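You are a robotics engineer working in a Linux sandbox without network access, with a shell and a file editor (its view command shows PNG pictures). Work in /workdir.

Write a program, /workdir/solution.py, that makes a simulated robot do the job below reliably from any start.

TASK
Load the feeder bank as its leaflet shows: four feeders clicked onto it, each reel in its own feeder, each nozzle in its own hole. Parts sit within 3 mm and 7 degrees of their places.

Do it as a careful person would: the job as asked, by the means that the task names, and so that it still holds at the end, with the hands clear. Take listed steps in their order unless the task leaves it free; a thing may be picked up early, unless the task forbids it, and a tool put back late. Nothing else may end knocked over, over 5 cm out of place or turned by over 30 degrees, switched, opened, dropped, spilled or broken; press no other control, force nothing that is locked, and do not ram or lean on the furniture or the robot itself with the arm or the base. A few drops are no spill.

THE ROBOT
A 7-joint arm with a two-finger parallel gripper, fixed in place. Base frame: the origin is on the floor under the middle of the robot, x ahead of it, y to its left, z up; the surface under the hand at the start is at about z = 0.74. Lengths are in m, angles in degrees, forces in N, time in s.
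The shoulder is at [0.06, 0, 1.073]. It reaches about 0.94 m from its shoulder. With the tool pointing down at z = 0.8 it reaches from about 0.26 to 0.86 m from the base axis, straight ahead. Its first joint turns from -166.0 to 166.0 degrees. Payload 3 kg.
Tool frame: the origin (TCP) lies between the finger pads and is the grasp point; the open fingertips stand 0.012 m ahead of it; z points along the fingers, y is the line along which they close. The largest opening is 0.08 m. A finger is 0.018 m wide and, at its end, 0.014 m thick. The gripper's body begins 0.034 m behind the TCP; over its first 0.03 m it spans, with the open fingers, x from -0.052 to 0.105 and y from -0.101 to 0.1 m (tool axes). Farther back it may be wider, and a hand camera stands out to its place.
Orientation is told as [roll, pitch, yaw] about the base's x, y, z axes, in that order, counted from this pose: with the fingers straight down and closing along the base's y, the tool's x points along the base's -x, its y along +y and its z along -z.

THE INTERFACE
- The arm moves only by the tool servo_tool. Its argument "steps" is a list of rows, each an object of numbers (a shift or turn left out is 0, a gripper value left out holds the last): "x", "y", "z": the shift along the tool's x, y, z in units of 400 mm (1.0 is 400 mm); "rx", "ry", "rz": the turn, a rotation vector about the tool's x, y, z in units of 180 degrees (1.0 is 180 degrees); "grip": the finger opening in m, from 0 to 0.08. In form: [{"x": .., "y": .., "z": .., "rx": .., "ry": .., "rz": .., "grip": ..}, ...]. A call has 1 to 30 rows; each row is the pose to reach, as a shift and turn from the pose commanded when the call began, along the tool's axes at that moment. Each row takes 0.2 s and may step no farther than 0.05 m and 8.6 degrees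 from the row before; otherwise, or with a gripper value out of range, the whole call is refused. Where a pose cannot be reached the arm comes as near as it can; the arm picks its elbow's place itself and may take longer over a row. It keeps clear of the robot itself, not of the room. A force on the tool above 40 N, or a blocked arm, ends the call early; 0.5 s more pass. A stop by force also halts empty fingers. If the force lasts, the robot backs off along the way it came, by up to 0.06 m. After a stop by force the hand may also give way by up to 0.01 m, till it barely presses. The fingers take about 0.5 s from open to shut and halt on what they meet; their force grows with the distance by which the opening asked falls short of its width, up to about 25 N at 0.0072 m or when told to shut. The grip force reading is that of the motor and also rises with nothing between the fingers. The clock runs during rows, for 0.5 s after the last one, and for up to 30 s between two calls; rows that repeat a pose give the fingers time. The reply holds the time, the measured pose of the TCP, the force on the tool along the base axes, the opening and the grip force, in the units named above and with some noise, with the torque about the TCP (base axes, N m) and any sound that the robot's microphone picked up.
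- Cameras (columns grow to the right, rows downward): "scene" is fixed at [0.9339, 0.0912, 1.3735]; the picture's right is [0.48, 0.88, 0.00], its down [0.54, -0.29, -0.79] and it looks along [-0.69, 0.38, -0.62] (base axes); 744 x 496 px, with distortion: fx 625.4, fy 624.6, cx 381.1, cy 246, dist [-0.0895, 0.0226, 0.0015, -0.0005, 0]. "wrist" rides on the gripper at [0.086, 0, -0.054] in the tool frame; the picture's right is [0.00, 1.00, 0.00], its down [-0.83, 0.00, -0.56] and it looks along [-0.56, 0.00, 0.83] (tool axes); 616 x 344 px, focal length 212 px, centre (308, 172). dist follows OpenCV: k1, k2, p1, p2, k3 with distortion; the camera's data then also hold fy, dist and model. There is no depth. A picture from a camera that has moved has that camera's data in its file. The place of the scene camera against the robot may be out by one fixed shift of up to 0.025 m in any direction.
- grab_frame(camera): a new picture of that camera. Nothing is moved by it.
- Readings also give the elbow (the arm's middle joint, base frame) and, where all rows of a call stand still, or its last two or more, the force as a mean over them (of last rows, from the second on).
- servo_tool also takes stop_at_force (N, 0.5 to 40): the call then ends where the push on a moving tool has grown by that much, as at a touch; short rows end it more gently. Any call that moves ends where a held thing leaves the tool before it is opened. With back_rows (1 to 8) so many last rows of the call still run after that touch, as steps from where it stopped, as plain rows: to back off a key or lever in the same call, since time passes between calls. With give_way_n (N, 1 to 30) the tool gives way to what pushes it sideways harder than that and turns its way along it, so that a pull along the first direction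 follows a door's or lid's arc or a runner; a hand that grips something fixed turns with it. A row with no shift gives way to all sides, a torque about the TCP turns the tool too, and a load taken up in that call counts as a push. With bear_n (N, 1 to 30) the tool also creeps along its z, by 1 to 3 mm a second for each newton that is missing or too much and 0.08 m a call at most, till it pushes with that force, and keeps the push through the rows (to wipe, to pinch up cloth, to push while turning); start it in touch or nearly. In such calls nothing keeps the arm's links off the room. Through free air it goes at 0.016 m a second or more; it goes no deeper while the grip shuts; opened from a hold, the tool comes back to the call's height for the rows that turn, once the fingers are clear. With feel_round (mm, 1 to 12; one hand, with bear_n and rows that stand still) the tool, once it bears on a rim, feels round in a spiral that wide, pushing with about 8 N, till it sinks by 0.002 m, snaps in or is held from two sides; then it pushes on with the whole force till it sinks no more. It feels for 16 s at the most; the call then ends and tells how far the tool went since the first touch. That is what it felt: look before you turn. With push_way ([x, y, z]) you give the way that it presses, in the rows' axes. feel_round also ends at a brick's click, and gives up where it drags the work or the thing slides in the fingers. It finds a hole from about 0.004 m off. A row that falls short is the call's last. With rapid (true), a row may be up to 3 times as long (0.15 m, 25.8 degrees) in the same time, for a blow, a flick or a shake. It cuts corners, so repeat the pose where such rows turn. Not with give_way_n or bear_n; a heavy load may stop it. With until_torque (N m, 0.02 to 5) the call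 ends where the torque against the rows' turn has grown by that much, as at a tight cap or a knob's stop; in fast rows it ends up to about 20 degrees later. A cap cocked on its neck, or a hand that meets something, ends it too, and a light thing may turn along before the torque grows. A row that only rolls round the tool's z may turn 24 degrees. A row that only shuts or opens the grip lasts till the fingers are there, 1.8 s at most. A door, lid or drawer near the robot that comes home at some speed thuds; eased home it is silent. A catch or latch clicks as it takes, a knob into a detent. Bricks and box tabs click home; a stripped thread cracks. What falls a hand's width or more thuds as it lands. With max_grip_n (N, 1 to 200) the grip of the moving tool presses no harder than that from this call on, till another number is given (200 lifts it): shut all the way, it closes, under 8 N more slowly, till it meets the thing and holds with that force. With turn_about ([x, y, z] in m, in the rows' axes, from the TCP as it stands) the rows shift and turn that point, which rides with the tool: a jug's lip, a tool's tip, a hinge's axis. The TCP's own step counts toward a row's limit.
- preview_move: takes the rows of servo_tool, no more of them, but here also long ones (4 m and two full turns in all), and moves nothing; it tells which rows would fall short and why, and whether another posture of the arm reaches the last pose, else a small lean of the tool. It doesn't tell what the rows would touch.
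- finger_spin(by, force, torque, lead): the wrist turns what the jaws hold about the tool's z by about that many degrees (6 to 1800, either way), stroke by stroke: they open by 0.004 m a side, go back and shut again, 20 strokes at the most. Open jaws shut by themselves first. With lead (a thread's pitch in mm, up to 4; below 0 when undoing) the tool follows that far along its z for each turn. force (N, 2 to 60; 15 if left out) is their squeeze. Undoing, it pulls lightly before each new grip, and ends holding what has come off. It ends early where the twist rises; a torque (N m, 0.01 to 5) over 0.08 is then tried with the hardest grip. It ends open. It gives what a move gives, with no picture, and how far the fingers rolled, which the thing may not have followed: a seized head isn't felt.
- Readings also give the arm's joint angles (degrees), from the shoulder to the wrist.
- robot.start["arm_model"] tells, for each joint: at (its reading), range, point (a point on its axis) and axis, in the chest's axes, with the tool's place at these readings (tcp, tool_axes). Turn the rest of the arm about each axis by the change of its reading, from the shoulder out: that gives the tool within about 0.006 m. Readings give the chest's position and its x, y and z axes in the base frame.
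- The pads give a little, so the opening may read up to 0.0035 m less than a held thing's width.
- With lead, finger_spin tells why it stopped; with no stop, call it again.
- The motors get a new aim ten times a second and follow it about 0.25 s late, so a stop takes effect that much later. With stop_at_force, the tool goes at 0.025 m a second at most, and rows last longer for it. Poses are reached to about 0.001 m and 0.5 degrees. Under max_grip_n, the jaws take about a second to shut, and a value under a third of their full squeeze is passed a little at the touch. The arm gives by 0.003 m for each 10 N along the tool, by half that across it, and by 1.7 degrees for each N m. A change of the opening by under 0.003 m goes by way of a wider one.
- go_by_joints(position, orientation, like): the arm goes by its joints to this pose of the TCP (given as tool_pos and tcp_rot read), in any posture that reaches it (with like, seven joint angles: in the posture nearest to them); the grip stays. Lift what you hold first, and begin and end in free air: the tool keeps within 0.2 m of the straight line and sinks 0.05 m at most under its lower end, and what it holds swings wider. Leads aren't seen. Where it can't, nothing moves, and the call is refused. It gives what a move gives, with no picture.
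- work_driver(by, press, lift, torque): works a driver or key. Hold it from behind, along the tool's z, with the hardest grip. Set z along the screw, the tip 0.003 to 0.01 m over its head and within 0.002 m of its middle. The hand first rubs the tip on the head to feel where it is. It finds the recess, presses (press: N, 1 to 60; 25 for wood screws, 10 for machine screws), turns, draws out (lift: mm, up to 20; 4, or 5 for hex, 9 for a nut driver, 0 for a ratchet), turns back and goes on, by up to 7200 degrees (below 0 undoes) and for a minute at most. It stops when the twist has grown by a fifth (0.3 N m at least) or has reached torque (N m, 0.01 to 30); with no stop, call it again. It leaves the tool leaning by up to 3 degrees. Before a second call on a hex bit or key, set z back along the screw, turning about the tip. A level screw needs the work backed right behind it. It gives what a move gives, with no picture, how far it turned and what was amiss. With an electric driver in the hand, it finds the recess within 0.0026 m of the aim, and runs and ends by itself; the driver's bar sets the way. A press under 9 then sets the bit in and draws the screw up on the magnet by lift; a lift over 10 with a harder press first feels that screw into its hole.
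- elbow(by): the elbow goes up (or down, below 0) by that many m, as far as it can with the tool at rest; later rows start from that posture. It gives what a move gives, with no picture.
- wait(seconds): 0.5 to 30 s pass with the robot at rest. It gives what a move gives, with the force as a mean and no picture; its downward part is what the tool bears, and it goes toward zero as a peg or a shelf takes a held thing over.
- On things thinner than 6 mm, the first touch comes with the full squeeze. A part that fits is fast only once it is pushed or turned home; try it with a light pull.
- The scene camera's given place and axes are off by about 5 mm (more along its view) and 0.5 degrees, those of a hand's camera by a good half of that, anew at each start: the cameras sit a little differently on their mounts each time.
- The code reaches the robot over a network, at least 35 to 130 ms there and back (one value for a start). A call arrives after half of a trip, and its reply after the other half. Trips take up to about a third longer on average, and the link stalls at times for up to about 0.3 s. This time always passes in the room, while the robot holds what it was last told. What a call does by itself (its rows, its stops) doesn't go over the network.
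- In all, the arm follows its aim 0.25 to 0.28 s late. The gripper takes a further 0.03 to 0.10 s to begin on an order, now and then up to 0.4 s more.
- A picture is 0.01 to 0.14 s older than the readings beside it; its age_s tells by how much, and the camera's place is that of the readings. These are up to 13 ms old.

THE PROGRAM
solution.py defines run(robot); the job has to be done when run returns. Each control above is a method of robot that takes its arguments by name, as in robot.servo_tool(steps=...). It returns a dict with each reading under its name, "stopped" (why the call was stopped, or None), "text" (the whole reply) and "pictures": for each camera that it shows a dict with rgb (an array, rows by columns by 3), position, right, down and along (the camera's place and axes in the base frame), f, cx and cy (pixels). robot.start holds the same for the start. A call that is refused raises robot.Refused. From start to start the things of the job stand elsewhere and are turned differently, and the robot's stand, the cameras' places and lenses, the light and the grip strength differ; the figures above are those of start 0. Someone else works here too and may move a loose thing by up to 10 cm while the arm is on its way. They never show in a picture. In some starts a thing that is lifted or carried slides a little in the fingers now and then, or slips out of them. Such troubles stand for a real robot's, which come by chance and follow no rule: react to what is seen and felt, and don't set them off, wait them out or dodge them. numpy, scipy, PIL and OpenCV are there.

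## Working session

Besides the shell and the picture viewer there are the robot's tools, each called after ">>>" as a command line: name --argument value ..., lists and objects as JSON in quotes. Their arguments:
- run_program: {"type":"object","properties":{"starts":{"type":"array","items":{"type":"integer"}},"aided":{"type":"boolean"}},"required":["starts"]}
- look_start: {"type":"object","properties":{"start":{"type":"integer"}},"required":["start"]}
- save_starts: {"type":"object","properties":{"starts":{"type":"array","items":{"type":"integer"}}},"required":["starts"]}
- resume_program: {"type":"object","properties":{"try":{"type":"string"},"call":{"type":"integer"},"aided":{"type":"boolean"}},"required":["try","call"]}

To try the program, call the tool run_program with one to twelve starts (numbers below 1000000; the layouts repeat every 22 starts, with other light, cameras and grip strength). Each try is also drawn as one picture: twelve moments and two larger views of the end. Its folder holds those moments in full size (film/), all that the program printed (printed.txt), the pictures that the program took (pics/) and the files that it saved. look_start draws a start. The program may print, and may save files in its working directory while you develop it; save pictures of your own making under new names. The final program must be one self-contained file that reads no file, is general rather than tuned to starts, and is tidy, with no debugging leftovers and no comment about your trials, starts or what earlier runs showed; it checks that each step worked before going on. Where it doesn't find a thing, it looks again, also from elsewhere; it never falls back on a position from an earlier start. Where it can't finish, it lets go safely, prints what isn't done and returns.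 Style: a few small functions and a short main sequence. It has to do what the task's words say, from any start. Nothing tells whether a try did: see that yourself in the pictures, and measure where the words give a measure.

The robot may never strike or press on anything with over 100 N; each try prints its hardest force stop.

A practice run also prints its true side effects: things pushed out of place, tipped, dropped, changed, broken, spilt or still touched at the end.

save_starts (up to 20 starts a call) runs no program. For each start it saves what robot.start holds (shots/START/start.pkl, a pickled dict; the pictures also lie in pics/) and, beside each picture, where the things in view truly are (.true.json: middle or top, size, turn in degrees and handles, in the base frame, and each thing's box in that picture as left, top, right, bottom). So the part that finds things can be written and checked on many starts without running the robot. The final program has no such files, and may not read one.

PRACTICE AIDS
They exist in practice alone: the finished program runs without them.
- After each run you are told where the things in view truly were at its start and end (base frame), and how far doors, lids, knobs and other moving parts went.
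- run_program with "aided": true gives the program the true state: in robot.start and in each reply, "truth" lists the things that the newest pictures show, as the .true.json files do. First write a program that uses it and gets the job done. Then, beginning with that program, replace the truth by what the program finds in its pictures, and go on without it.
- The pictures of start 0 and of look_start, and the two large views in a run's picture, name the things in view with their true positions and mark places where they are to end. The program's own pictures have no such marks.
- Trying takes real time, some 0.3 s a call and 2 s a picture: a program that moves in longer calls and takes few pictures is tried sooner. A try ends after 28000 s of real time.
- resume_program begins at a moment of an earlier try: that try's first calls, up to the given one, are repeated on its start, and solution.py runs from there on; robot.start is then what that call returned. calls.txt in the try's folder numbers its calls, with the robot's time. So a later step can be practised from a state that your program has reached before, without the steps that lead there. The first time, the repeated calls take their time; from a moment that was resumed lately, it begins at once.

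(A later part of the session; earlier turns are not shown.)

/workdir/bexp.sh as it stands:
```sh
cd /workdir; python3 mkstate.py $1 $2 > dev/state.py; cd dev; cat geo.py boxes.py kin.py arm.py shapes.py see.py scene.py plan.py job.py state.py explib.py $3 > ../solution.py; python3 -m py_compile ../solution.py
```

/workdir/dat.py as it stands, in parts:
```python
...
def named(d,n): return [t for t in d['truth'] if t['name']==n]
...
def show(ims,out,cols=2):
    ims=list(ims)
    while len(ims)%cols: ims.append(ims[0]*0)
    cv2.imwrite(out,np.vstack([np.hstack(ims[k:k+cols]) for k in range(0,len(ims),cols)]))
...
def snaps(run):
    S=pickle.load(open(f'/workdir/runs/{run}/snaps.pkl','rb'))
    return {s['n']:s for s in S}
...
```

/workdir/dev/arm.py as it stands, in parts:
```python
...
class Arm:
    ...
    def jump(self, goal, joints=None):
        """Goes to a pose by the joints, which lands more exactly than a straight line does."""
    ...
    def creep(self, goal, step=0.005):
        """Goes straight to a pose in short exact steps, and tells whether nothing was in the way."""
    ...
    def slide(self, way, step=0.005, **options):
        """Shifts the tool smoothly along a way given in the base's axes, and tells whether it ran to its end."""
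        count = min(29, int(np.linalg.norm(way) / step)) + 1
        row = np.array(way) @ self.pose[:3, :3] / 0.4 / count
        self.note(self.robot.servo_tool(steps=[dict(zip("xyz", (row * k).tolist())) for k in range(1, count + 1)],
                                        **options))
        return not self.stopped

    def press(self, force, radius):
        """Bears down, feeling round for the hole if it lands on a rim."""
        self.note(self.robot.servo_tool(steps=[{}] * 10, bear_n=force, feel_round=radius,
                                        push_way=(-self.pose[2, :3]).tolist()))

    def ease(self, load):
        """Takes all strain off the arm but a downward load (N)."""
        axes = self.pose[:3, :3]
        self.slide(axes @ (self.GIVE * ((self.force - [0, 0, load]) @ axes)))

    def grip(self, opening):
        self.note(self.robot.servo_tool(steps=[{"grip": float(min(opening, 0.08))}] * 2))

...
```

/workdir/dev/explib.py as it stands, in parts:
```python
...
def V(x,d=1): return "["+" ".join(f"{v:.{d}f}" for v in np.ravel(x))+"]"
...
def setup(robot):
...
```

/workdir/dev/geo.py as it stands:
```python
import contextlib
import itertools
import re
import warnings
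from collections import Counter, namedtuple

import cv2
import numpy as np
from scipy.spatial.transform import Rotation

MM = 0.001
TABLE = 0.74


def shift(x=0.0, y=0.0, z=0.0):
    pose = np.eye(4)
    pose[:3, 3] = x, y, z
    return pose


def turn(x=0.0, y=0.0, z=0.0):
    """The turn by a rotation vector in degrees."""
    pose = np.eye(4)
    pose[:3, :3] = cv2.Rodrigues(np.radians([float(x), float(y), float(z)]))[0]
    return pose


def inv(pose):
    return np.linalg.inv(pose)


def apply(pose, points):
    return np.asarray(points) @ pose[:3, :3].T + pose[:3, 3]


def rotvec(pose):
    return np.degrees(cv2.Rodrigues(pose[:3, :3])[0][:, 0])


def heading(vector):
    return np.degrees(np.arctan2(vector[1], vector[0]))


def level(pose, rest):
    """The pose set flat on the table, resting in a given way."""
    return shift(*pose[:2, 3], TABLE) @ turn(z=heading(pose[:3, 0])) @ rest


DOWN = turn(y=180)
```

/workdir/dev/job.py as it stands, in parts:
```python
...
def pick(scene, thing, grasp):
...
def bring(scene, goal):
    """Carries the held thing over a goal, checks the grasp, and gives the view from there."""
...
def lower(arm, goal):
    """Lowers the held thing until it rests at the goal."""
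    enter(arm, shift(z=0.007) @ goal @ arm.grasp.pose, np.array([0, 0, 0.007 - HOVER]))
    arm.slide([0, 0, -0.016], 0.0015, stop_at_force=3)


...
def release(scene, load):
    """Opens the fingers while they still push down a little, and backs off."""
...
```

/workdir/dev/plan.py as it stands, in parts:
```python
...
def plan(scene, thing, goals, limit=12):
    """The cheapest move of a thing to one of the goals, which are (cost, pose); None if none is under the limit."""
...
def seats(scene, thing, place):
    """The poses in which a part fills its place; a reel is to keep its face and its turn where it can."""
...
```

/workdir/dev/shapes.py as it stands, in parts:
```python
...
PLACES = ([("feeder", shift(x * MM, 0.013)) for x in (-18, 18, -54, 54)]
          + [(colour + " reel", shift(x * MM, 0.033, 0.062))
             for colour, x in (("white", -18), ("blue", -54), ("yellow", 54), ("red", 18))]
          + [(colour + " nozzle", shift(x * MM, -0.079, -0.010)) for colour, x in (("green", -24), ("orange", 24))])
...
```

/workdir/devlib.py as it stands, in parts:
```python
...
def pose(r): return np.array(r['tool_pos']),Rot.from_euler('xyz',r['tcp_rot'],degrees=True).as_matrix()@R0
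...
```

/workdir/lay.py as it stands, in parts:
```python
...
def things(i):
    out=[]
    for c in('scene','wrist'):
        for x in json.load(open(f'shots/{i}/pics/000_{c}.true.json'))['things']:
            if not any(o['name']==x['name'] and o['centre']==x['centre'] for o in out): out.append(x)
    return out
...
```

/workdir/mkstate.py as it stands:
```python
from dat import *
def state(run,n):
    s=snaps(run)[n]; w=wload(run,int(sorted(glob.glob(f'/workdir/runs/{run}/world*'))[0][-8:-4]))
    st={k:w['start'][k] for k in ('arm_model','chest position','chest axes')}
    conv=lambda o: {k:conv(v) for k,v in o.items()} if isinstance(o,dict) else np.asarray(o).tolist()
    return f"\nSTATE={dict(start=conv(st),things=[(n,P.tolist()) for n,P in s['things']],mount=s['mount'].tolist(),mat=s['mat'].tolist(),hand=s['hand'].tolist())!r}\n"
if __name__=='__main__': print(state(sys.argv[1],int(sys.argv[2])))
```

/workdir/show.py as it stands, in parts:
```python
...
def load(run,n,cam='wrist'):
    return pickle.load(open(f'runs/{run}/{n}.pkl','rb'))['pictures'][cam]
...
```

```bash
cd /workdir; cut -c1-150 runs/015_start3/log.txt | sed 's/stopped in row//' 
```

```text
  0 start      t442.3 p[0.5 0.2 50.2] r[-0.1 -0.0 -0.3] F[0.6 0.3 -1.8] M[0.01 0.01 0.01] w17.7  
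  8 over       t448.9 p[0.2 0.1 13.0] r[-0.1 -0.0 -0.2] F[0.6 -0.7 -1.5] M[0.03 -0.04 -0.01] w17.7  
  9 feel       t451.7 p[-0.7 0.5 0.4] r[-0.5 -0.0 -0.2] F[0.5 -0.5 -0.4] M[-0.01 0.00 0.07] w17.7 ['snap']  10: it sank and bears again,
      truth [0.597, 0.075, 0.781] -44.0 0 [0.754, 0.808]
 11 bear30     t453.1 p[-0.7 0.8 -1.5] r[-0.3 0.1 -0.1] F[-1.1 -3.7 0.9] M[0.15 0.00 -0.00] w17.7   4: the force on the tool passed its 
 12 ease       t453.8 p[-0.7 0.8 -1.5] r[-0.3 -0.0 -0.1] F[-1.0 -1.4 2.8] M[0.06 0.11 0.10] w17.7  
 13 open       t455.7 p[-0.8 0.8 -1.4] r[-0.4 0.1 -0.2] F[0.2 0.2 -0.5] M[-0.02 -0.01 0.03] w23.8 ['pop, snap'] 
      truth [0.597, 0.074, 0.781] -44.0 0 [0.754, 0.808]
 15 shut       t457.0 p[-0.4 0.6 -1.3] r[-0.4 -0.0 -0.2] F[1.5 -0.6 0.2] M[-0.04 0.09 0.05] w17.8 ['snap'] 
 16 up0.5      t457.8 p[-0.4 0.4 0.4] r[-0.3 -0.1 -0.1] F[1.5 1.2 -1.5] M[0.00 0.00 0.05] w17.8 ['pop'] 
 17 up1.0      t458.6 p[-0.4 0.5 0.2] r[-0.4 -0.0 -0.2] F[-0.4 0.3 -2.1] M[0.08 -0.06 -0.02] w17.8  
 18 up1.5      t459.4 p[-0.6 0.7 1.8] r[-0.4 -0.0 -0.2] F[0.3 1.1 -1.7] M[0.04 -0.01 0.02] w17.8  
 19 up2.0      t460.2 p[-0.6 0.7 1.8] r[-0.4 0.1 -0.2] F[0.1 -0.1 -2.0] M[0.01 -0.01 -0.01] w17.8  
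 20 up2.5      t461.0 p[-0.6 0.7 2.1] r[-0.4 0.1 -0.2] F[-0.1 -0.1 -3.2] M[0.04 -0.00 -0.02] w17.8  
 21 up3.0      t461.8 p[-0.5 0.5 2.6] r[-0.4 0.1 -0.2] F[0.2 0.7 -1.8] M[0.01 -0.01 0.02] w17.8  
 22 up3.5      t462.6 p[-0.5 0.5 3.0] r[-0.4 0.1 -0.2] F[0.2 0.1 -1.6] M[0.03 -0.06 -0.03] w17.8  
 23 up4.0      t463.4 p[-0.6 0.4 3.7] r[-0.4 0.1 -0.2] F[0.9 -0.2 -2.4] M[0.05 -0.01 0.03] w17.8  
 24 up4.5      t464.2 p[-0.6 0.4 4.0] r[-0.4 0.1 -0.2] F[-0.6 0.3 -1.8] M[0.01 -0.01 0.01] w17.8  
 25 up5.0      t465.0 p[-0.4 0.6 4.7] r[-0.4 0.1 -0.2] F[-0.6 -0.1 -1.5] M[0.01 -0.01 -0.02] w17.8  
 26 up5.5      t465.8 p[-0.4 0.6 5.0] r[-0.4 0.1 -0.2] F[0.1 0.4 -2.6] M[0.02 0.02 0.02] w17.8  
 27 up6.0      t466.6 p[-0.6 0.6 5.4] r[-0.4 0.1 -0.2] F[-0.0 -0.0 -1.9] M[0.01 0.01 -0.01] w17.8  
 28 dn5.0      t467.4 p[-0.7 0.6 5.1] r[-0.4 0.1 -0.2] F[0.6 0.2 -2.6] M[-0.01 0.01 0.01] w17.8  
 29 dn4.5      t468.2 p[-0.7 0.5 4.4] r[-0.4 0.1 -0.2] F[-0.2 0.1 -2.0] M[0.02 -0.01 -0.00] w17.8  
 30 dn4.0      t469.0 p[-0.4 0.6 3.7] r[-0.4 0.1 -0.2] F[0.1 0.3 -2.0] M[-0.03 0.00 0.01] w17.8  
 31 dn3.5      t469.8 p[-0.4 0.6 3.7] r[-0.4 0.1 -0.2] F[-0.0 -0.6 -1.9] M[0.02 -0.04 0.05] w17.8  
 32 dn3.0      t470.6 p[-0.6 0.6 3.0] r[-0.4 0.1 -0.2] F[0.2 -0.4 -2.3] M[-0.01 -0.01 -0.02] w17.8  
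 33 dn2.5      t471.4 p[-0.7 0.3 2.5] r[-0.4 0.1 -0.2] F[0.4 0.6 -1.9] M[0.02 -0.02 -0.01] w17.8  
 34 dn2.0      t472.2 p[-0.6 0.4 1.8] r[-0.4 0.1 -0.2] F[-1.0 -1.0 -1.9] M[-0.01 -0.02 0.01] w17.8  
 35 dn1.5      t473.0 p[-0.6 0.4 1.8] r[-0.4 0.1 -0.2] F[0.1 0.2 -2.1] M[0.05 -0.02 -0.01] w17.8  
 36 dn1.0      t473.8 p[-0.5 0.3 1.1] r[-0.4 0.1 -0.2] F[0.5 0.1 -2.1] M[0.02 -0.01 -0.00] w17.8  
 37 dn0.5      t474.6 p[-0.4 0.5 0.1] r[-0.4 0.1 -0.2] F[0.1 0.1 -1.5] M[-0.01 -0.03 0.03] w17.8  
 38 dn0.0      t475.4 p[-0.4 0.5 -0.2] r[-0.4 0.1 -0.2] F[0.8 -0.9 -1.1] M[0.01 0.03 0.03] w17.8  
 39 dn-0.5     t476.2 p[-0.4 0.5 -0.2] r[-0.4 0.1 -0.2] F[0.3 -0.6 -2.4] M[0.04 -0.00 0.01] w17.8  
 40 dn-1.0     t477.0 p[-0.3 0.5 -0.4] r[-0.4 0.1 -0.2] F[-0.4 -0.1 2.4] M[-0.00 -0.00 -0.03] w17.8  
 41 dn-1.5     t477.8 p[-0.3 0.5 -0.4] r[-0.3 -0.0 -0.2] F[0.4 -0.6 2.6] M[0.07 -0.02 -0.05] w17.8  
 42 dn-2.0     t478.6 p[-0.4 0.5 -0.4] r[-0.4 -0.0 -0.2] F[-0.1 0.0 2.5] M[0.05 -0.02 -0.00] w17.8  
 43 dn-2.5     t479.4 p[-0.4 0.6 -1.3] r[-0.4 -0.0 -0.1] F[0.5 -0.1 3.8] M[0.04 -0.00 0.08] w17.8 ['snap'] 
 44 dn-3.0     t480.2 p[-0.4 0.6 -1.3] r[-0.4 -0.0 -0.1] F[-0.6 -1.0 3.4] M[0.11 -0.01 0.01] w17.8  
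 45 dn-3.5     t481.0 p[-0.4 0.6 -1.3] r[-0.4 -0.0 -0.1] F[-1.2 -1.9 5.6] M[0.04 0.01 0.03] w17.8  
 46 dn-4.0     t481.8 p[-0.3 0.5 -1.3] r[-0.4 -0.0 -0.1] F[-1.6 -1.2 5.2] M[0.01 0.01 0.01] w17.8  
 47 dn-4.5     t482.6 p[-0.3 0.5 -1.3] r[-0.4 -0.0 -0.1] F[-1.3 -2.2 8.4] M[0.01 0.04 0.09] w17.8  
 48 dn-5.0     t483.4 p[-0.4 0.6 -1.3] r[-0.4 -0.0 -0.1] F[-1.2 -1.6 8.6] M[0.03 0.01 -0.01] w17.8  
 49 dn-5.5     t484.2 p[-0.3 0.5 -1.3] r[-0.4 -0.0 -0.1] F[-1.6 -3.2 10.4] M[-0.09 0.07 -0.00] w17.8  
 50 dn-6.0     t485.0 p[-0.3 0.5 -1.3] r[-0.4 -0.0 -0.1] F[-0.9 -2.5 10.7] M[-0.09 0.02 0.05] w17.8  
 51 dn-6.5     t485.8 p[-0.3 0.5 -1.3] r[-0.4 -0.0 -0.1] F[-2.3 -2.8 13.1] M[-0.04 -0.02 0.03] w17.8  
 52 dn-7.0     t486.6 p[-0.4 0.6 -1.3] r[-0.4 -0.0 -0.1] F[-1.7 -2.9 11.3] M[-0.01 0.04 0.05] w17.8  
 53 dn-7.5     t487.4 p[-0.4 0.6 -1.3] r[-0.4 -0.0 -0.1] F[-3.8 -4.9 14.9] M[-0.01 0.05 0.06] w17.8  
 54 dn-8.0     t488.2 p[-0.4 0.6 -1.3] r[-0.4 -0.0 -0.1] F[-3.1 -4.2 14.9] M[-0.02 0.01 0.10] w17.8  
 55 up-7.0     t489.0 p[-0.4 0.6 -1.3] r[-0.4 -0.0 -0.1] F[-2.2 -4.0 13.8] M[-0.01 0.04 0.09] w17.8  
 56 up-6.5     t489.8 p[-0.4 0.6 -1.3] r[-0.4 -0.0 -0.1] F[-3.4 -3.1 12.6] M[0.01 0.01 0.12] w17.8  
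 57 up-6.0     t490.6 p[-0.4 0.6 -1.3] r[-0.4 -0.0 -0.1] F[-2.1 -2.6 12.5] M[-0.05 0.10 0.10] w17.8  
 58 up-5.5     t491.4 p[-0.4 0.6 -1.3] r[-0.4 -0.0 -0.1] F[-1.2 -3.5 10.6] M[0.01 -0.01 0.13] w17.8  
 59 up-5.0     t492.2 p[-0.4 0.6 -1.3] r[-0.4 -0.0 -0.1] F[-2.3 -2.3 9.9] M[0.06 0.01 0.06] w17.8  
 60 up-4.5     t493.0 p[-0.4 0.6 -1.3] r[-0.4 -0.0 -0.1] F[-1.4 -2.0 8.6] M[0.06 -0.01 0.10] w17.8  
 61 up-4.0     t493.8 p[-0.4 0.6 -1.3] r[-0.4 -0.0 -0.1] F[-1.7 -2.2 8.0] M[0.07 0.01 0.01] w17.8  
 62 up-3.5     t494.6 p[-0.4 0.6 -1.3] r[-0.4 -0.0 -0.1] F[-1.4 -1.2 5.3] M[0.04 -0.00 0.04] w17.8  
 63 up-3.0     t495.4 p[-0.4 0.6 -1.3] r[-0.4 -0.0 -0.1] F[-0.3 -0.1 4.1] M[0.00 0.00 0.12] w17.8  
 64 up-2.5     t496.2 p[-0.4 0.6 -1.3] r[-0.4 -0.0 -0.1] F[-0.3 -1.0 2.8] M[0.06 -0.05 0.09] w17.8  
 65 up-2.0     t497.0 p[-0.4 0.6 -1.3] r[-0.4 -0.0 -0.1] F[-1.1 -0.0 3.8] M[0.02 -0.01 0.05] w17.8  
 66 up-1.5     t497.8 p[-0.4 0.4 -1.4] r[-0.4 0.1 -0.2] F[-0.2 -0.5 0.0] M[0.19 -0.02 0.02] w17.8 ['pop'] 
 67 up-1.0     t498.6 p[-0.4 0.6 -1.3] r[-0.4 0.1 -0.2] F[0.1 1.6 -2.1] M[-0.01 0.02 0.04] w17.8 ['snap'] 
 68 up-0.5     t499.4 p[-0.4 0.6 -1.3] r[-0.4 0.1 -0.2] F[0.4 2.0 -3.3] M[-0.11 0.02 -0.04] w17.8  
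 69 up0.0      t500.2 p[-0.4 0.6 -1.3] r[-0.4 0.1 -0.2] F[0.5 1.2 -2.9] M[-0.05 0.05 -0.00] w17.8  
 70 up0.5      t501.0 p[-0.4 0.6 -1.0] r[-0.4 0.1 -0.2] F[-0.3 0.1 -2.5] M[0.04 -0.03 0.02] w17.8 ['pop'] 
 71 up1.0      t501.8 p[-0.6 0.6 0.7] r[-0.4 0.1 -0.2] F[0.0 0.4 -2.9] M[0.01 0.02 -0.01] w17.8  
 72 up1.5      t502.6 p[-0.6 0.6 1.1] r[-0.4 0.1 -0.2] F[0.1 -0.3 -1.3] M[0.01 -0.00 -0.01] w17.8  
 73 up2.0      t503.4 p[-0.6 0.6 1.4] r[-0.4 0.1 -0.2] F[0.8 -0.1 -1.8] M[-0.04 -0.01 0.02] w17.8  
 74 up2.5      t504.2 p[-0.7 0.4 2.1] r[-0.4 0.1 -0.2] F[-0.3 -1.1 -1.8] M[0.04 -0.02 0.02] w17.8  
 75 up3.0      t505.0 p[-0.7 0.4 2.4] r[-0.4 0.1 -0.2] F[-0.4 0.3 -1.6] M[0.04 0.01 -0.02] w17.8  
 76 up3.5      t505.8 p[-0.4 0.6 3.2] r[-0.4 0.1 -0.2] F[0.3 0.3 -2.2] M[0.01 -0.01 0.02] w17.8  
 77 up4.0      t506.6 p[-0.4 0.6 3.5] r[-0.4 0.1 -0.2] F[0.6 -0.7 -2.2] M[0.02 -0.01 0.01] w17.8  
 78 up4.5      t507.4 p[-0.6 0.7 4.0] r[-0.4 0.1 -0.2] F[1.1 -0.2 -2.3] M[0.01 -0.00 -0.00] w17.8  
 79 up5.0      t508.2 p[-0.7 0.6 4.5] r[-0.4 0.1 -0.2] F[-0.9 0.4 -2.3] M[0.05 0.02 -0.00] w17.8  
 80 up5.5      t509.0 p[-0.7 0.4 4.9] r[-0.4 0.1 -0.2] F[-1.1 -0.1 -1.4] M[0.03 0.01 0.04] w17.8  
 81 up6.0      t509.8 p[-0.7 0.4 5.5] r[-0.4 0.1 -0.2] F[0.2 0.3 -2.5] M[-0.00 -0.03 0.01] w17.8  
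 82 == 0,0     t510.7 p[-0.5 0.7 13.4] r[-0.4 0.1 -0.2] F[0.7 0.3 -1.8] M[0.03 -0.00 -0.00] w17.8  
 83 feel       t513.2 p[-0.7 0.4 -1.2] r[-0.5 0.1 -0.1] F[-1.1 -0.8 2.1] M[0.08 -0.02 -0.03] w17.8 ['snap']  10: it sank and bears again
 84 bear12     t515.0 p[-0.7 0.4 -1.2] r[-0.5 0.1 -0.1] F[-2.9 -3.0 9.6] M[-0.06 0.09 -0.03] w17.8  
 85 ease       t515.8 p[-0.7 0.4 -1.2] r[-0.5 0.1 -0.1] F[-1.8 -2.4 6.7] M[0.04 0.06 -0.03] w17.8  
 86 open       t517.4 p[-0.7 0.4 -1.2] r[-0.5 0.1 -0.1] F[-0.7 0.3 0.6] M[-0.03 0.03 -0.00] w23.7  
 87 shut       t518.6 p[-0.8 0.3 -1.2] r[-0.5 0.1 -0.1] F[0.0 0.1 0.1] M[0.01 0.01 -0.00] w17.6  
 88 lift       t521.0 p[-0.7 0.1 2.7] r[-0.5 0.1 -0.1] F[-0.1 -0.4 -1.8] M[-0.02 0.02 -0.02] w17.6 ['pop'] 
 89 == 0.7,0   t521.9 p[-0.4 0.1 13.4] r[-0.5 0.1 -0.1] F[-0.7 0.6 -1.5] M[0.01 -0.03 0.00] w17.6  
 90 feel       t524.2 p[-0.8 0.6 -1.2] r[-0.5 0.1 -0.1] F[-0.6 0.6 -0.1] M[0.02 -0.04 0.01] w17.6 ['snap']  9: it sank and bears again, 
 91 bear12     t526.0 p[-0.7 0.7 -1.2] r[-0.5 0.1 -0.1] F[-2.2 -3.3 8.6] M[0.01 0.06 0.01] w17.6  
 92 ease       t526.8 p[-0.8 0.6 -1.2] r[-0.5 -0.0 -0.1] F[-0.3 0.4 5.5] M[0.00 0.06 -0.04] w17.6  
 93 open       t528.5 p[-0.8 0.5 -1.2] r[-0.5 0.1 -0.1] F[0.1 -0.0 0.4] M[0.00 0.00 0.01] w23.8 ['pop, pop'] 
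 94 shut       t529.7 p[-0.7 0.6 -1.1] r[-0.5 0.1 -0.1] F[1.1 0.9 0.4] M[-0.06 0.07 -0.07] w17.8 ['snap'] 
 95 lift       t532.1 p[-0.8 0.1 2.7] r[-0.5 0.1 -0.1] F[-0.1 0.2 -1.4] M[0.04 -0.00 -0.03] w17.8 ['pop'] 
 96 == -0.7,0  t532.9 p[-1.8 0.4 13.0] r[-0.5 0.1 -0.1] F[0.3 -0.9 -3.3] M[0.02 0.01 0.02] w17.8  
 97 feel       t536.1 p[-0.9 0.3 -1.2] r[-0.6 -0.0 -0.0] F[1.3 0.8 -1.5] M[0.01 -0.03 0.02] w17.8 ['snap']  10: it sank and bears again,
 98 bear12     t537.9 p[-0.9 0.3 -1.3] r[-0.6 -0.0 -0.0] F[-1.5 -3.0 9.1] M[-0.14 0.06 0.10] w17.8  
 99 ease       t538.7 p[-0.9 0.3 -1.3] r[-0.6 -0.0 -0.0] F[-0.7 -1.8 6.7] M[-0.11 0.01 0.01] w17.8  
100 open       t540.3 p[-0.8 0.2 -1.3] r[-0.6 -0.0 -0.0] F[0.2 0.5 -0.4] M[0.01 -0.01 0.00] w24.1  
101 shut       t541.5 p[-0.9 0.3 -1.3] r[-0.6 -0.0 -0.0] F[0.8 -0.5 -0.1] M[-0.02 -0.05 -0.02] w17.7  
102 lift       t543.9 p[-1.1 -0.1 2.9] r[-0.6 -0.0 -0.0] F[0.6 0.7 -2.1] M[0.06 -0.02 0.01] w17.7 ['pop'] 
103 == 0,0.7   t544.8 p[-0.5 1.1 13.0] r[-0.6 -0.0 -0.1] F[-0.6 0.4 -1.4] M[-0.01 0.01 -0.00] w17.7  
104 feel       t548.1 p[-0.8 0.2 -1.4] r[-0.3 -0.1 0.4] F[-0.1 -0.8 0.1] M[0.05 0.03 0.04] w17.7   10: it sank and bears again, or is he
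105 bear12     t550.0 p[-0.9 0.3 -1.3] r[-0.3 -0.1 0.4] F[-3.2 -4.1 11.6] M[-0.18 0.08 0.02] w17.7 ['snap'] 
106 ease       t550.8 p[-0.9 0.3 -1.3] r[-0.3 -0.1 0.4] F[-0.2 0.2 4.4] M[-0.06 0.01 -0.06] w17.7  
107 open       t552.2 p[-0.9 0.3 -1.2] r[-0.3 -0.1 0.4] F[-0.6 0.4 -0.9] M[0.01 0.01 -0.01] w24.1  
108 shut       t553.4 p[-0.9 0.3 -1.3] r[-0.3 -0.1 0.4] F[-0.7 -0.7 -0.5] M[0.10 0.01 -0.07] w17.5  
109 lift       t555.8 p[-1.2 0.1 2.6] r[-0.3 -0.1 0.4] F[0.6 1.0 -1.7] M[0.02 -0.01 -0.04] w17.5 ['pop'] 
110 == 0,-0.7  t556.6 p[-1.3 -0.7 13.1] r[-0.5 -0.0 -0.2] F[0.2 -0.8 -1.3] M[0.06 -0.01 -0.00] w17.5  
111 feel       t559.2 p[-0.9 0.2 -1.2] r[-0.5 -0.0 -0.1] F[-0.7 -0.1 0.6] M[0.11 -0.04 0.02] w17.5 ['snap']  10: it sank and bears again
112 bear12     t561.0 p[-0.9 0.2 -1.2] r[-0.5 -0.0 -0.1] F[-2.7 -3.5 8.9] M[-0.07 0.06 0.03] w17.5  
113 ease       t561.8 p[-0.9 0.2 -1.2] r[-0.5 -0.0 -0.1] F[-2.4 -2.3 7.5] M[-0.03 0.11 0.02] w17.5  
114 open       t563.4 p[-0.9 0.2 -1.2] r[-0.5 -0.0 -0.1] F[1.0 -0.0 -0.2] M[-0.03 -0.03 -0.03] w24.1  
115 shut       t564.6 p[-0.9 0.2 -1.2] r[-0.5 -0.0 -0.1] F[-0.6 -0.1 0.7] M[0.04 0.03 -0.04] w18.0  
116 lift       t567.0 p[-1.1 -0.1 2.4] r[-0.5 -0.0 -0.1] F[0.3 0.1 -1.1] M[0.03 -0.02 -0.01] w18.0 ['pop'] 
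117 == 0,0     t567.8 p[-0.9 0.4 13.7] r[-0.5 0.1 -0.1] F[-1.8 -0.2 -1.7] M[0.01 -0.01 -0.01] w18.0  
118 feel       t570.9 p[-1.1 0.1 -1.5] r[-0.5 0.2 -0.1] F[-0.1 0.3 -0.7] M[0.08 -0.04 0.10] w18.0 ['snap']  10: it sank and bears again,
119 bear12     t572.7 p[-1.1 0.1 -1.5] r[-0.5 0.1 -0.0] F[-2.8 -3.4 9.7] M[-0.15 0.09 0.06] w18.0  
120 ease       t573.5 p[-1.0 0.1 -1.5] r[-0.5 0.1 -0.0] F[-2.4 -2.6 7.1] M[0.01 -0.04 0.09] w18.0  
121 open       t575.6 p[-1.1 0.1 -1.5] r[-0.5 0.2 -0.1] F[0.4 0.2 0.5] M[-0.05 -0.02 0.03] w23.8  
122 shut       t576.8 p[-1.1 0.1 -1.5] r[-0.5 0.1 -0.0] F[1.1 -0.9 0.1] M[-0.03 0.00 -0.02] w18.0  
123 lift       t579.2 p[-1.4 -0.2 2.6] r[-0.4 0.1 -0.0] F[1.1 1.0 -2.5] M[0.06 -0.02 0.02] w18.0 ['pop'] 
124 == 1.4,0   t580.0 p[0.3 0.4 13.1] r[-0.5 0.2 -0.1] F[-0.0 -0.9 -2.0] M[0.04 0.01 -0.01] w18.0  
125 feel       t591.0 p[-1.2 -0.0 -2.1] r[-1.1 0.1 0.5] F[-0.6 0.3 0.3] M[-0.08 0.06 0.03] w18.0 ['snap']  10: it sank and bears again, 
126 bear12     t592.8 p[-1.2 -0.0 -2.1] r[-1.1 0.1 0.5] F[-2.8 -2.3 8.8] M[-0.07 0.06 0.07] w18.0  
127 ease       t593.5 p[-1.2 -0.0 -2.1] r[-1.1 0.1 0.5] F[-1.1 -1.7 6.0] M[0.01 0.03 0.10] w18.0  
128 open       t596.0 p[-1.1 0.1 -2.1] r[-1.1 0.1 0.5] F[0.2 -0.1 0.9] M[0.06 -0.02 0.02] w23.8  
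129 shut       t597.2 p[-1.1 0.1 -2.1] r[-1.1 0.1 0.5] F[-0.2 -0.1 -0.8] M[-0.00 -0.07 0.01] w18.1  
130 lift       t599.6 p[-1.2 -0.2 1.8] r[-1.0 0.1 0.5] F[0.2 -0.2 -1.7] M[0.01 -0.00 -0.00] w18.1 ['pop'] 
131 == -1.4,0  t600.4 p[-1.9 0.1 14.0] r[-0.5 -0.1 -0.0] F[-1.1 -0.7 -2.5] M[0.03 -0.01 0.02] w18.1  
132 feel       t603.9 p[-1.6 -0.1 -2.0] r[-0.8 -0.0 0.1] F[0.6 -0.2 0.1] M[-0.01 0.04 -0.07] w18.1 ['snap']  10: it sank and bears again
133 bear12     t605.6 p[-1.5 -0.1 -2.0] r[-0.8 -0.0 0.1] F[-1.9 -4.0 10.0] M[-0.06 0.04 -0.06] w18.1  
134 ease       t606.5 p[-1.5 -0.1 -2.0] r[-0.8 -0.0 0.1] F[-1.2 -2.9 8.7] M[-0.11 0.07 -0.06] w18.1  
135 open       t608.5 p[-1.6 -0.1 -2.1] r[-0.8 -0.0 0.1] F[0.4 0.3 -0.4] M[0.02 0.01 -0.03] w23.8  
136 shut       t609.7 p[-1.6 -0.1 -2.1] r[-0.8 -0.0 0.1] F[0.5 0.9 -0.5] M[-0.03 0.04 -0.04] w17.9  
137 lift       t612.1 p[-1.7 -0.6 1.9] r[-0.8 -0.1 0.2] F[0.1 0.6 -1.8] M[0.04 -0.00 -0.00] w17.9 ['pop'] 
139 == feel8   t616.1 p[-1.5 -0.4 -1.9] r[-0.5 -0.0 0.6] F[-0.9 -0.1 -1.5] M[0.04 0.01 -0.02] w17.9   10: it sank and bears again, or is
140 open       t617.1 p[-1.5 -0.3 -1.8] r[-0.5 -0.0 0.6] F[0.2 0.3 -1.0] M[-0.00 -0.01 0.00] w23.9  
      truth [0.595, 0.075, 0.781] -43.0 0 [0.754, 0.808]
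153 above      t627.7 p[-0.1 -40.0 21.9] r[0.1 0.3 0.1] F[0.7 0.1 -0.1] M[-0.02 0.01 -0.01] w0.0  
154 tip5       t630.3 p[-0.2 -40.1 18.9] r[0.1 0.2 0.1] F[-1.6 -1.7 5.1] M[-0.06 0.00 -0.02] w0.0 ['snap'] 
155 tip10      t632.9 p[-0.2 -40.1 18.9] r[-0.0 0.2 0.1] F[-3.4 -3.0 9.7] M[-0.12 0.02 -0.02] w0.0  
156 tip15      t635.5 p[-0.1 -40.1 18.9] r[-0.0 0.1 0.1] F[-3.0 -5.0 13.6] M[-0.11 0.04 0.01] w0.0  
157 tip25      t638.1 p[-0.0 -40.2 18.8] r[-0.0 0.1 0.1] F[-6.5 -7.9 26.6] M[-0.20 0.09 0.01] w0.0  
158 off        t639.2 p[0.1 -40.0 35.1] r[-0.0 0.1 0.1] F[-0.9 -0.1 0.3] M[-0.03 0.03 0.05] w0.0  
      truth [0.595, 0.075, 0.781] -43.0 0 [0.754, 0.808]
168 in         t647.2 p[-1.0 0.7 1.0] r[-0.5 -0.2 -0.0] F[0.2 0.3 -0.6] M[-0.02 0.04 0.03] w24.1  
169 shut       t648.4 p[-1.5 0.6 0.9] r[-0.5 -0.1 0.1] F[-1.3 -1.2 1.5] M[0.09 0.01 0.03] w17.8  
170 lift       t650.8 p[-1.1 0.4 7.8] r[-0.5 -0.2 -0.0] F[-0.5 0.1 -2.9] M[0.06 0.01 0.03] w17.8 ['pop'] 
172 == feel8   t653.9 p[-1.3 0.6 0.8] r[-0.7 -0.0 0.2] F[-0.0 -0.9 -2.6] M[-0.01 -0.04 0.07] w17.8 ['snap']  9: it sank and bears again,
173 open       t655.1 p[-1.3 0.6 0.8] r[-0.7 -0.0 0.2] F[-0.1 0.2 0.7] M[0.01 -0.00 -0.00] w23.9  
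      truth [0.595, 0.074, 0.781] -44.0 0 [0.754, 0.808]
185 above      t664.8 p[-0.0 -40.1 21.6] r[0.2 0.2 0.2] F[0.3 -0.4 0.2] M[0.01 0.01 0.03] w0.4  
186 tip5       t667.4 p[-0.2 -39.9 19.1] r[0.1 0.1 0.2] F[-1.9 -1.4 4.7] M[-0.07 0.00 -0.02] w0.4  
187 tip10      t670.0 p[-0.2 -39.9 19.1] r[0.1 0.1 0.2] F[-2.7 -3.1 9.2] M[-0.11 0.02 -0.01] w0.4  
188 tip15      t672.6 p[-0.1 -39.9 19.0] r[0.1 0.1 0.2] F[-3.8 -4.4 16.5] M[-0.22 0.07 -0.04] w0.4  
189 tip25      t675.2 p[-0.1 -39.9 19.0] r[0.1 0.1 0.2] F[-6.5 -6.6 23.4] M[-0.25 0.08 -0.01] w0.4  
190 off        t676.1 p[-0.4 -40.2 34.4] r[0.2 0.2 0.2] F[0.8 -0.9 0.1] M[-0.01 -0.03 0.02] w0.4  
      truth [0.595, 0.074, 0.781] -44.0 0 [0.754, 0.808]
198 in         t682.5 p[-0.3 1.1 14.1] r[-0.3 -0.5 -0.3] F[-1.6 -0.3 8.3] M[-0.02 -0.19 -0.01] w23.8 ['snap'] 
199 shut       t683.7 p[-1.2 1.0 14.6] r[-0.5 0.1 -0.1] F[-5.2 -1.0 10.4] M[0.02 0.06 0.08] w1.5 ['pop'] 
200 lift       t686.0 p[-0.4 0.1 16.2] r[-0.6 0.1 -0.3] F[0.6 -0.0 0.2] M[-0.03 0.03 0.02] w0.0   9: the held thing left the tool; the c
202 == feel8   t701.0 p[0.6 -8.9 14.5] r[-0.0 -0.4 -0.6] F[7.2 2.2 7.8] M[0.01 -0.06 -0.05] w0.0 ['snap'] 
203 open       t702.6 p[0.3 -8.7 14.6] r[-0.0 -0.4 -0.5] F[0.6 0.1 -1.1] M[-0.04 0.03 0.01] w24.0 ['pop'] 
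      truth [0.596, 0.074, 0.781] -44.0 0 [0.754, 0.808]
213 above      t710.6 p[-0.1 -30.0 22.3] r[0.2 0.1 -0.0] F[-0.9 -1.0 -0.2] M[-0.00 -0.00 -0.01] w0.0  
214 tip5       t713.2 p[0.1 -30.0 19.1] r[0.2 0.1 -0.0] F[-1.6 -1.4 4.8] M[-0.09 0.02 0.00] w0.0 ['snap'] 
215 tip10      t715.8 p[0.2 -30.0 19.1] r[0.1 -0.0 -0.1] F[-1.5 -2.0 9.7] M[-0.08 0.04 0.00] w0.0  
216 tip15      t718.4 p[0.2 -30.0 19.1] r[0.1 -0.0 -0.1] F[-4.6 -3.2 14.8] M[-0.16 0.03 0.02] w0.0  
217 tip25      t721.0 p[0.4 -30.0 19.0] r[0.1 -0.0 -0.1] F[-6.6 -7.5 26.3] M[-0.27 0.12 -0.01] w0.0  
218 off        t721.9 p[-0.1 -30.4 34.5] r[0.2 0.1 -0.0] F[0.9 0.7 -0.6] M[-0.01 0.03 -0.00] w0.0  
      truth [0.596, 0.074, 0.781] -44.0 0 [0.754, 0.808]
228 in         t729.9 p[-0.8 0.3 0.7] r[-0.7 -0.1 -0.1] F[0.5 0.9 -0.4] M[-0.01 -0.01 0.01] w24.0  
229 shut       t731.1 p[-0.9 0.3 0.6] r[-0.7 -0.1 -0.0] F[-1.3 0.2 0.0] M[-0.01 0.00 0.09] w17.8  
230 lift       t733.5 p[-1.0 0.6 8.0] r[-0.6 -0.1 -0.1] F[-0.1 -0.3 -2.2] M[-0.01 -0.01 0.01] w17.8 ['pop'] 
```

```bash
cd /workdir; cat > dev/exp6.py <<'EOF'
def run(robot):
    spy,arm,sc,L,T=setup(robot); pics=[]
    def S(P): T('placer nozzle',P); pics.append((spy.n,spy.pic,arm.pose,arm.opening))
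    t=sc.named('green nozzle')[0]; spy.ref=t.pose; spy.rot=inv(spy.ref)@arm.pose
    try:
        L('start'); S(t.pose); arm.grip(0); L('shut'); S(t.pose); arm.slide([0,0,.03]); L('lift'); S(t.pose)
        if arm.opening<.004:
            arm.slide([0,0,.06]); S(t.pose); t=sc.named('orange nozzle')[0]; place=PLACES[9][1]; arm.grip(.03)
            sc.things.remove(sc.named('green nozzle')[0])
            m=plan(sc,t,[(0,shift(.646,-.222,.74)@turn(z=y)) for y in range(0,360,30)]); pick(sc,t,m.grasp); L('picked')
            bring(sc,m.goal); lower(arm,m.goal); release(sc,1); t.pose=m.goal; S(t.pose); L('parked')
            m=plan(sc,t,seats(sc,t,place)); pick(sc,t,m.grasp); L('picked')
        else:
            place=PLACES[8][1]; m=plan(sc,t,seats(sc,t,place)); arm.held,arm.grasp=t,m.grasp
        goal=m.goal; H=goal@arm.grasp.pose; print('grasp',V(arm.grasp.pose[:3,3]*1000),V(H[:3,:3].T@sc.bank.pose[:3,:3],2),file=_log)
        bring(sc,goal); S(goal); H=goal@arm.grasp.pose; spy.ref=sc.bank.pose@place@shift(*arm.grasp.pose[:3,3]); spy.rot=inv(spy.ref)@H; L('over')
        arm.held=None
        arm.creep(shift(z=.013)@H); L('13')
        for z in np.arange(12,-7,-1.):
            arm.jump(shift(z=z*MM)@H); L(f'dn{z}')
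            if arm.force[2]>14: break
        S(goal)
        arm.jump(shift(z=.013)@H); L('13'); arm.press(10,3); L('feel'); S(goal); home=arm.pose
        for z in np.arange(.5,4.1,.5): arm.jump(shift(z=z*MM)@home); L(f'up{z}')
        for x,y in ((1.5,0),(0,-2),(-2,1),(0,0)):
            arm.jump(shift(z=.014)@home); arm.jump(shift(x*MM,y*MM,.013)@home); L(f'== {x} {y}'); arm.press(10,3); L('feel')
        arm.ease(1); L('ease'); arm.grip(.016); L('open'); arm.creep(arm.pose@shift(z=-.03)); L('away'); S(goal)
        arm.creep(arm.pose@shift(z=-.03),.03); S(goal)
    finally: pickle.dump(pics,open('pics.pkl','wb'))
EOF
sh bexp.sh 014_start3 682 exp6.py
```

```text
(no output)
```

>>> resume_program --try "014_start3" --call 690 --aided true

```text
start 3: the program crashed; ended at 910 s after 6 calls; force stops 0; side effects: wj nozzle green is still touched; picture: runs/016_start3/film.png
truly, at the start (base frame, m): feeder bank middle [0.627, 0.027, 0.751], turned -44.0 degrees; mini reel middle [0.787, -0.083, 0.793], turned -45.0 degrees; mini reel middle [0.739, -0.035, 0.793], turned -45.0 degrees; mini reel middle [0.811, -0.107, 0.793], turned -45.0 degrees; mini reel middle [0.763, -0.059, 0.793], turned -45.0 degrees; placer nozzle middle [0.64, -0.166, 0.756], turned 99.0 degrees; placer nozzle middle [0.794, 0.023, 0.756], turned 112.0 degrees; tape feeder middle [0.406, 0.173, 0.772], turned -50.0 degrees; tape feeder middle [0.428, 0.147, 0.772], turned -50.0 degrees; tape feeder middle [0.45, 0.121, 0.772], turned -50.0 degrees; tape feeder middle [0.472, 0.095, 0.772], turned -50.0 degrees; feeder stand middle [0.439, 0.134, 0.746], turned -50.0 degrees; reel stand middle [0.753, -0.093, 0.751], turned -45.0 degrees
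truly, at the end (base frame, m): feeder bank middle [0.626, 0.028, 0.751], turned -44.0 degrees; mini reel middle [0.61, 0.089, 0.824], turned -44.0 degrees; mini reel middle [0.636, 0.064, 0.824], turned -44.0 degrees; mini reel middle [0.665, 0.041, 0.824], turned -44.0 degrees; mini reel middle [0.688, 0.014, 0.824], turned -44.0 degrees; placer nozzle middle [0.641, -0.167, 0.82], turned 100.0 degrees; placer nozzle middle [0.794, 0.023, 0.756], turned 112.0 degrees; tape feeder middle [0.648, 0.024, 0.781], turned -44.0 degrees; tape feeder middle [0.674, -0.001, 0.781], turned -44.0 degrees; tape feeder middle [0.596, 0.075, 0.781], turned -44.0 degrees; tape feeder middle [0.622, 0.05, 0.781], turned -44.0 degrees; reel stand middle [0.753, -0.093, 0.751], turned -45.0 degrees; feeder stand middle [0.439, 0.134, 0.746], turned -50.0 degrees; feeder bank leaflet middle [0.788, 0.201, 0.873], turned -45.0 degrees
Traceback (most recent call last):
  File "solution.py", line 986, in run
    bring(sc,goal); S(goal); H=goal@arm.grasp.pose; spy.ref=sc.bank.pose@place@shift(*arm.grasp.pose[:3,3]); spy.rot=inv(spy.ref)@H; L('over')
    ~~~~~^^^^^^^^^
  File "solution.py", line 816, in bring
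    arm.travel(shift(z=HOVER) @ goal @ arm.grasp.pose, scene.bulk(arm.held))
    ~~~~~~~~~~^^^^^^^^^^^^^^^^^^^^^^^^^^^^^^^^^^^^^^^^^^^^^^^^^^^^^^^^^^^^^^
  File "solution.py", line 241, in travel
    self.creep(top, 0.06)
    ~~~~~~~~~~^^^^^^^^^^^
  File "solution.py", line 191, in creep
    self.jump(shift(*-way * left) @ goal)
    ~~~~~~~~~^^^^^^^^^^^^^^^^^^^^^^^^^^^^
  File "solution.py", line 182, in jump
    self.note(self.robot.go_by_joints(position=goal[:3, 3].tolist(), orientation=angles.tolist(),
    ~~~~~~~~~^^^^^^^^^^^^^^^^^^^^^^^^^^^^^^^^^^^^^^^^^^^^^^^^^^^^^^^^^^^^^^^^^^^^^^^^^^^^^^^^^^^^
  File "solution.py", line 169, in note
    raise Trouble(f"the {lost.name} is not between the fingers")
<run_path>.Trouble: the green nozzle is not between the fingers
```

```bash
cd /workdir; cut -c1-150 runs/016_start3/log.txt | sed 's/stopped in row//'; cat runs/016_start3/printed.txt | tail
```

```text
  0 start      t902.6 p[0.5 0.7 31.5] r[0.0 0.0 0.0] F[0.2 0.7 0.3] M[-0.01 -0.00 0.01] w21.9  
      truth [0.64, -0.166, 0.756] 99.0 0 [0.74, 0.772]
  2 shut       t903.9 p[0.4 0.5 31.4] r[-0.0 -0.0 0.1] F[0.3 0.1 -1.0] M[0.00 0.02 -0.04] w14.8  
      truth [0.641, -0.167, 0.756] 100.0 0 [0.74, 0.772]
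  4 lift       t906.0 p[0.4 -0.0 61.2] r[-0.0 -0.0 0.1] F[-0.2 -0.1 0.4] M[-0.02 -0.02 0.04] w14.8  
      truth [0.641, -0.167, 0.786] 100.0 0 [0.77, 0.802]
grasp [0.0 0.0 31.5] [-0.00 -1.00 -0.00 -1.00 0.00 0.00 0.00 0.00 -1.00]
    self.jump(shift(*-way * left) @ goal)
    ~~~~~~~~~^^^^^^^^^^^^^^^^^^^^^^^^^^^^
  File "solution.py", line 182, in jump
    self.note(self.robot.go_by_joints(position=goal[:3, 3].tolist(), orientation=angles.tolist(),
    ~~~~~~~~~^^^^^^^^^^^^^^^^^^^^^^^^^^^^^^^^^^^^^^^^^^^^^^^^^^^^^^^^^^^^^^^^^^^^^^^^^^^^^^^^^^^^
                                      like=joints.tolist()))
                                      ^^^^^^^^^^^^^^^^^^^^^^
  File "solution.py", line 169, in note
    raise Trouble(f"the {lost.name} is not between the fingers")
<run_path>.Trouble: the green nozzle is not between the fingers
```

```bash
cd /workdir; cat > t12.py <<'EOF'
from dat import *
P=pickle.load(open('runs/016_start3/pics.pkl','rb')); S=snaps('014_start3')
ims=[]
for n,p,pose,w in P:
    im=p['rgb'][...,::-1]; ims.append(cv2.resize(im[110:270,228:388],None,fx=3.5,fy=3.5,interpolation=cv2.INTER_CUBIC))
for n in (738,): 
    im=cv2.imdecode(S[n]['jpg'],1)[...,::-1]; ims.append(cv2.resize(im[110:270,228:388],None,fx=3.5,fy=3.5,interpolation=cv2.INTER_CUBIC))
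show([(255*(i/255.)**.7).astype('u1') for i in ims],'v/a.png',2)
EOF
python3 t12.py; grep -h -A8 'placer nozzle' shots/0/pics/*scene*.true.json | head -30; python3 - <<'EOF'
import json,glob
for f in sorted(glob.glob('/workdir/shots/[0-3]/pics/*scene*.true.json')):
    d=json.load(open(f)); 
    for t in (d if isinstance(d,list) else d.get('things',d.get('truth',[]))):
        if 'nozzle' in t['name']: print(f[-40:],t)
EOF
```

```text
{"time_s": 0.0, "things": [{"name": "feeder bank", "centre": [0.365, 0.507, 0.751], "size": [0.156, 0.19, 0.022], "yaw": 0.0, "tilt": 0, "foot_top_z": [0.74, 0.762], "box": [378, 228, 542, 338]}, {"name": "mini reel", "centre": [0.594, 0.543, 0.793], "size": [0.011, 0.1, 0.1], "yaw": 8.0, "tilt": 1, "foot_top_z": [0.742, 0.844], "box": [555, 315, 617, 385]}, {"name": "mini reel", "centre": [0.527, 0.534, 0.793], "size": [0.011, 0.1, 0.1], "yaw": 8.0, "tilt": 1, "foot_top_z": [0.742, 0.844], "box": [515, 285, 576, 352]}, {"name": "mini reel", "centre": [0.628, 0.547, 0.793], "size": [0.011, 0.1, 0.1], "yaw": 8.0, "tilt": 1, "foot_top_z": [0.742, 0.844], "box": [576, 332, 639, 403]}, {"name": "mini reel", "centre": [0.561, 0.538, 0.793], "size": [0.011, 0.1, 0.1], "yaw": 8.0, "tilt": 1, "foot_top_z": [0.742, 0.844], "box": [535, 300, 596, 368]}, {"name": "placer nozzle", "centre": [0.603, 0.408, 0.756], "size": [0.016, 0.016, 0.032], "yaw": 84.0, "tilt": 0, "foot_top_z": [0.74, 0.772], "box": [493, 407, 507, 427]}, {"name": "placer nozzle", "centre": [0.326, 0.628, 0.756], "size": [0.016, 0.016, 0.032], "yaw": 79.0, "tilt": 0, "foot_top_z": [0.74, 0.772], "box": [502, 230, 512, 247]}, {"name": "tape feeder", "centre": [0.148, 0.395, 0.772], "size": [0.018, 0.152, 0.054], "yaw": -1.0, "tilt": 0, "foot_top_z": [0.745, 0.799], "box": [282, 189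, 372, 240]}, {"name": "tape feeder", "centre": [0.182, 0.394, 0.772], "size": [0.018, 0.152, 0.054], "yaw": -1.0, "tilt": 0, "foot_top_z": [0.745, 0.799], "box": [290, 199, 382, 251]}, {"name": "tape feeder", "centre": [0.216, 0.394, 0.772], "size": [0.018, 0.152, 0.054], "yaw": -1.0, "tilt": 0, "foot_top_z": [0.745, 0.799], "box": [299, 209, 391, 264]}, {"name": "tape feeder", "centre": [0.25, 0.393, 0.772], "size": [0.018, 0.152, 0.054], "yaw": -1.0, "tilt": 0, "foot_top_z": [0.745, 0.799], "box": [306, 220, 402, 276]}, {"name": "feeder stand", "centre": [0.199, 0.394, 0.746], "size": [0.14, 0.17, 0.013], "yaw": -1.0, "tilt": 0, "foot_top_z": [0.74, 0.753], "box": [278, 231, 409, 289]}, {"name": "feeder bank leaflet", "centre": [0.365, 0.749, 0.873], "size": [0.42, 0.193, 0.265], "yaw": 0.0, "tilt": 0, "foot_top_z": [0.74, 1.005], "box": [459, 36, 767, 338]}]}
workdir/shots/0/pics/000_scene.true.json {'name': 'placer nozzle', 'centre': [0.603, 0.408, 0.756], 'size': [0.016, 0.016, 0.032], 'yaw': 84.0, 'tilt': 0, 'foot_top_z': [0.74, 0.772], 'box': [493, 407, 507, 427]}
workdir/shots/0/pics/000_scene.true.json {'name': 'placer nozzle', 'centre': [0.326, 0.628, 0.756], 'size': [0.016, 0.016, 0.032], 'yaw': 79.0, 'tilt': 0, 'foot_top_z': [0.74, 0.772], 'box': [502, 230, 512, 247]}
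workdir/shots/1/pics/000_scene.true.json {'name': 'placer nozzle', 'centre': [0.859, 0.04, 0.756], 'size': [0.016, 0.016, 0.032], 'yaw': -168.0, 'tilt': 0, 'foot_top_z': [0.74, 0.772], 'box': [606, 370, 619, 391]}
workdir/shots/1/pics/000_scene.true.json {'name': 'placer nozzle', 'centre': [0.578, -0.054, 0.756], 'size': [0.016, 0.016, 0.032], 'yaw': 102.0, 'tilt': 0, 'foot_top_z': [0.74, 0.772], 'box': [380, 365, 392, 387]}
workdir/shots/2/pics/000_scene.true.json {'name': 'placer nozzle', 'centre': [0.271, 0.481, 0.756], 'size': [0.016, 0.016, 0.032], 'yaw': 18.0, 'tilt': 0, 'foot_top_z': [0.74, 0.772], 'box': [385, 216, 395, 231]}
workdir/shots/2/pics/000_scene.true.json {'name': 'placer nozzle', 'centre': [0.68, 0.559, 0.756], 'size': [0.016, 0.016, 0.032], 'yaw': -74.0, 'tilt': 0, 'foot_top_z': [0.74, 0.772], 'box': [564, 409, 579, 425]}
workdir/shots/3/pics/000_scene.true.json {'name': 'placer nozzle', 'centre': [0.64, -0.166, 0.756], 'size': [0.016, 0.016, 0.032], 'yaw': 99.0, 'tilt': 0, 'foot_top_z': [0.74, 0.772], 'box': [361, 404, 374, 419]}
workdir/shots/3/pics/000_scene.true.json {'name': 'placer nozzle', 'centre': [0.794, 0.023, 0.756], 'size': [0.016, 0.016, 0.032], 'yaw': 112.0, 'tilt': 0, 'foot_top_z': [0.74, 0.772], 'box': [517, 331, 530, 346]}
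```

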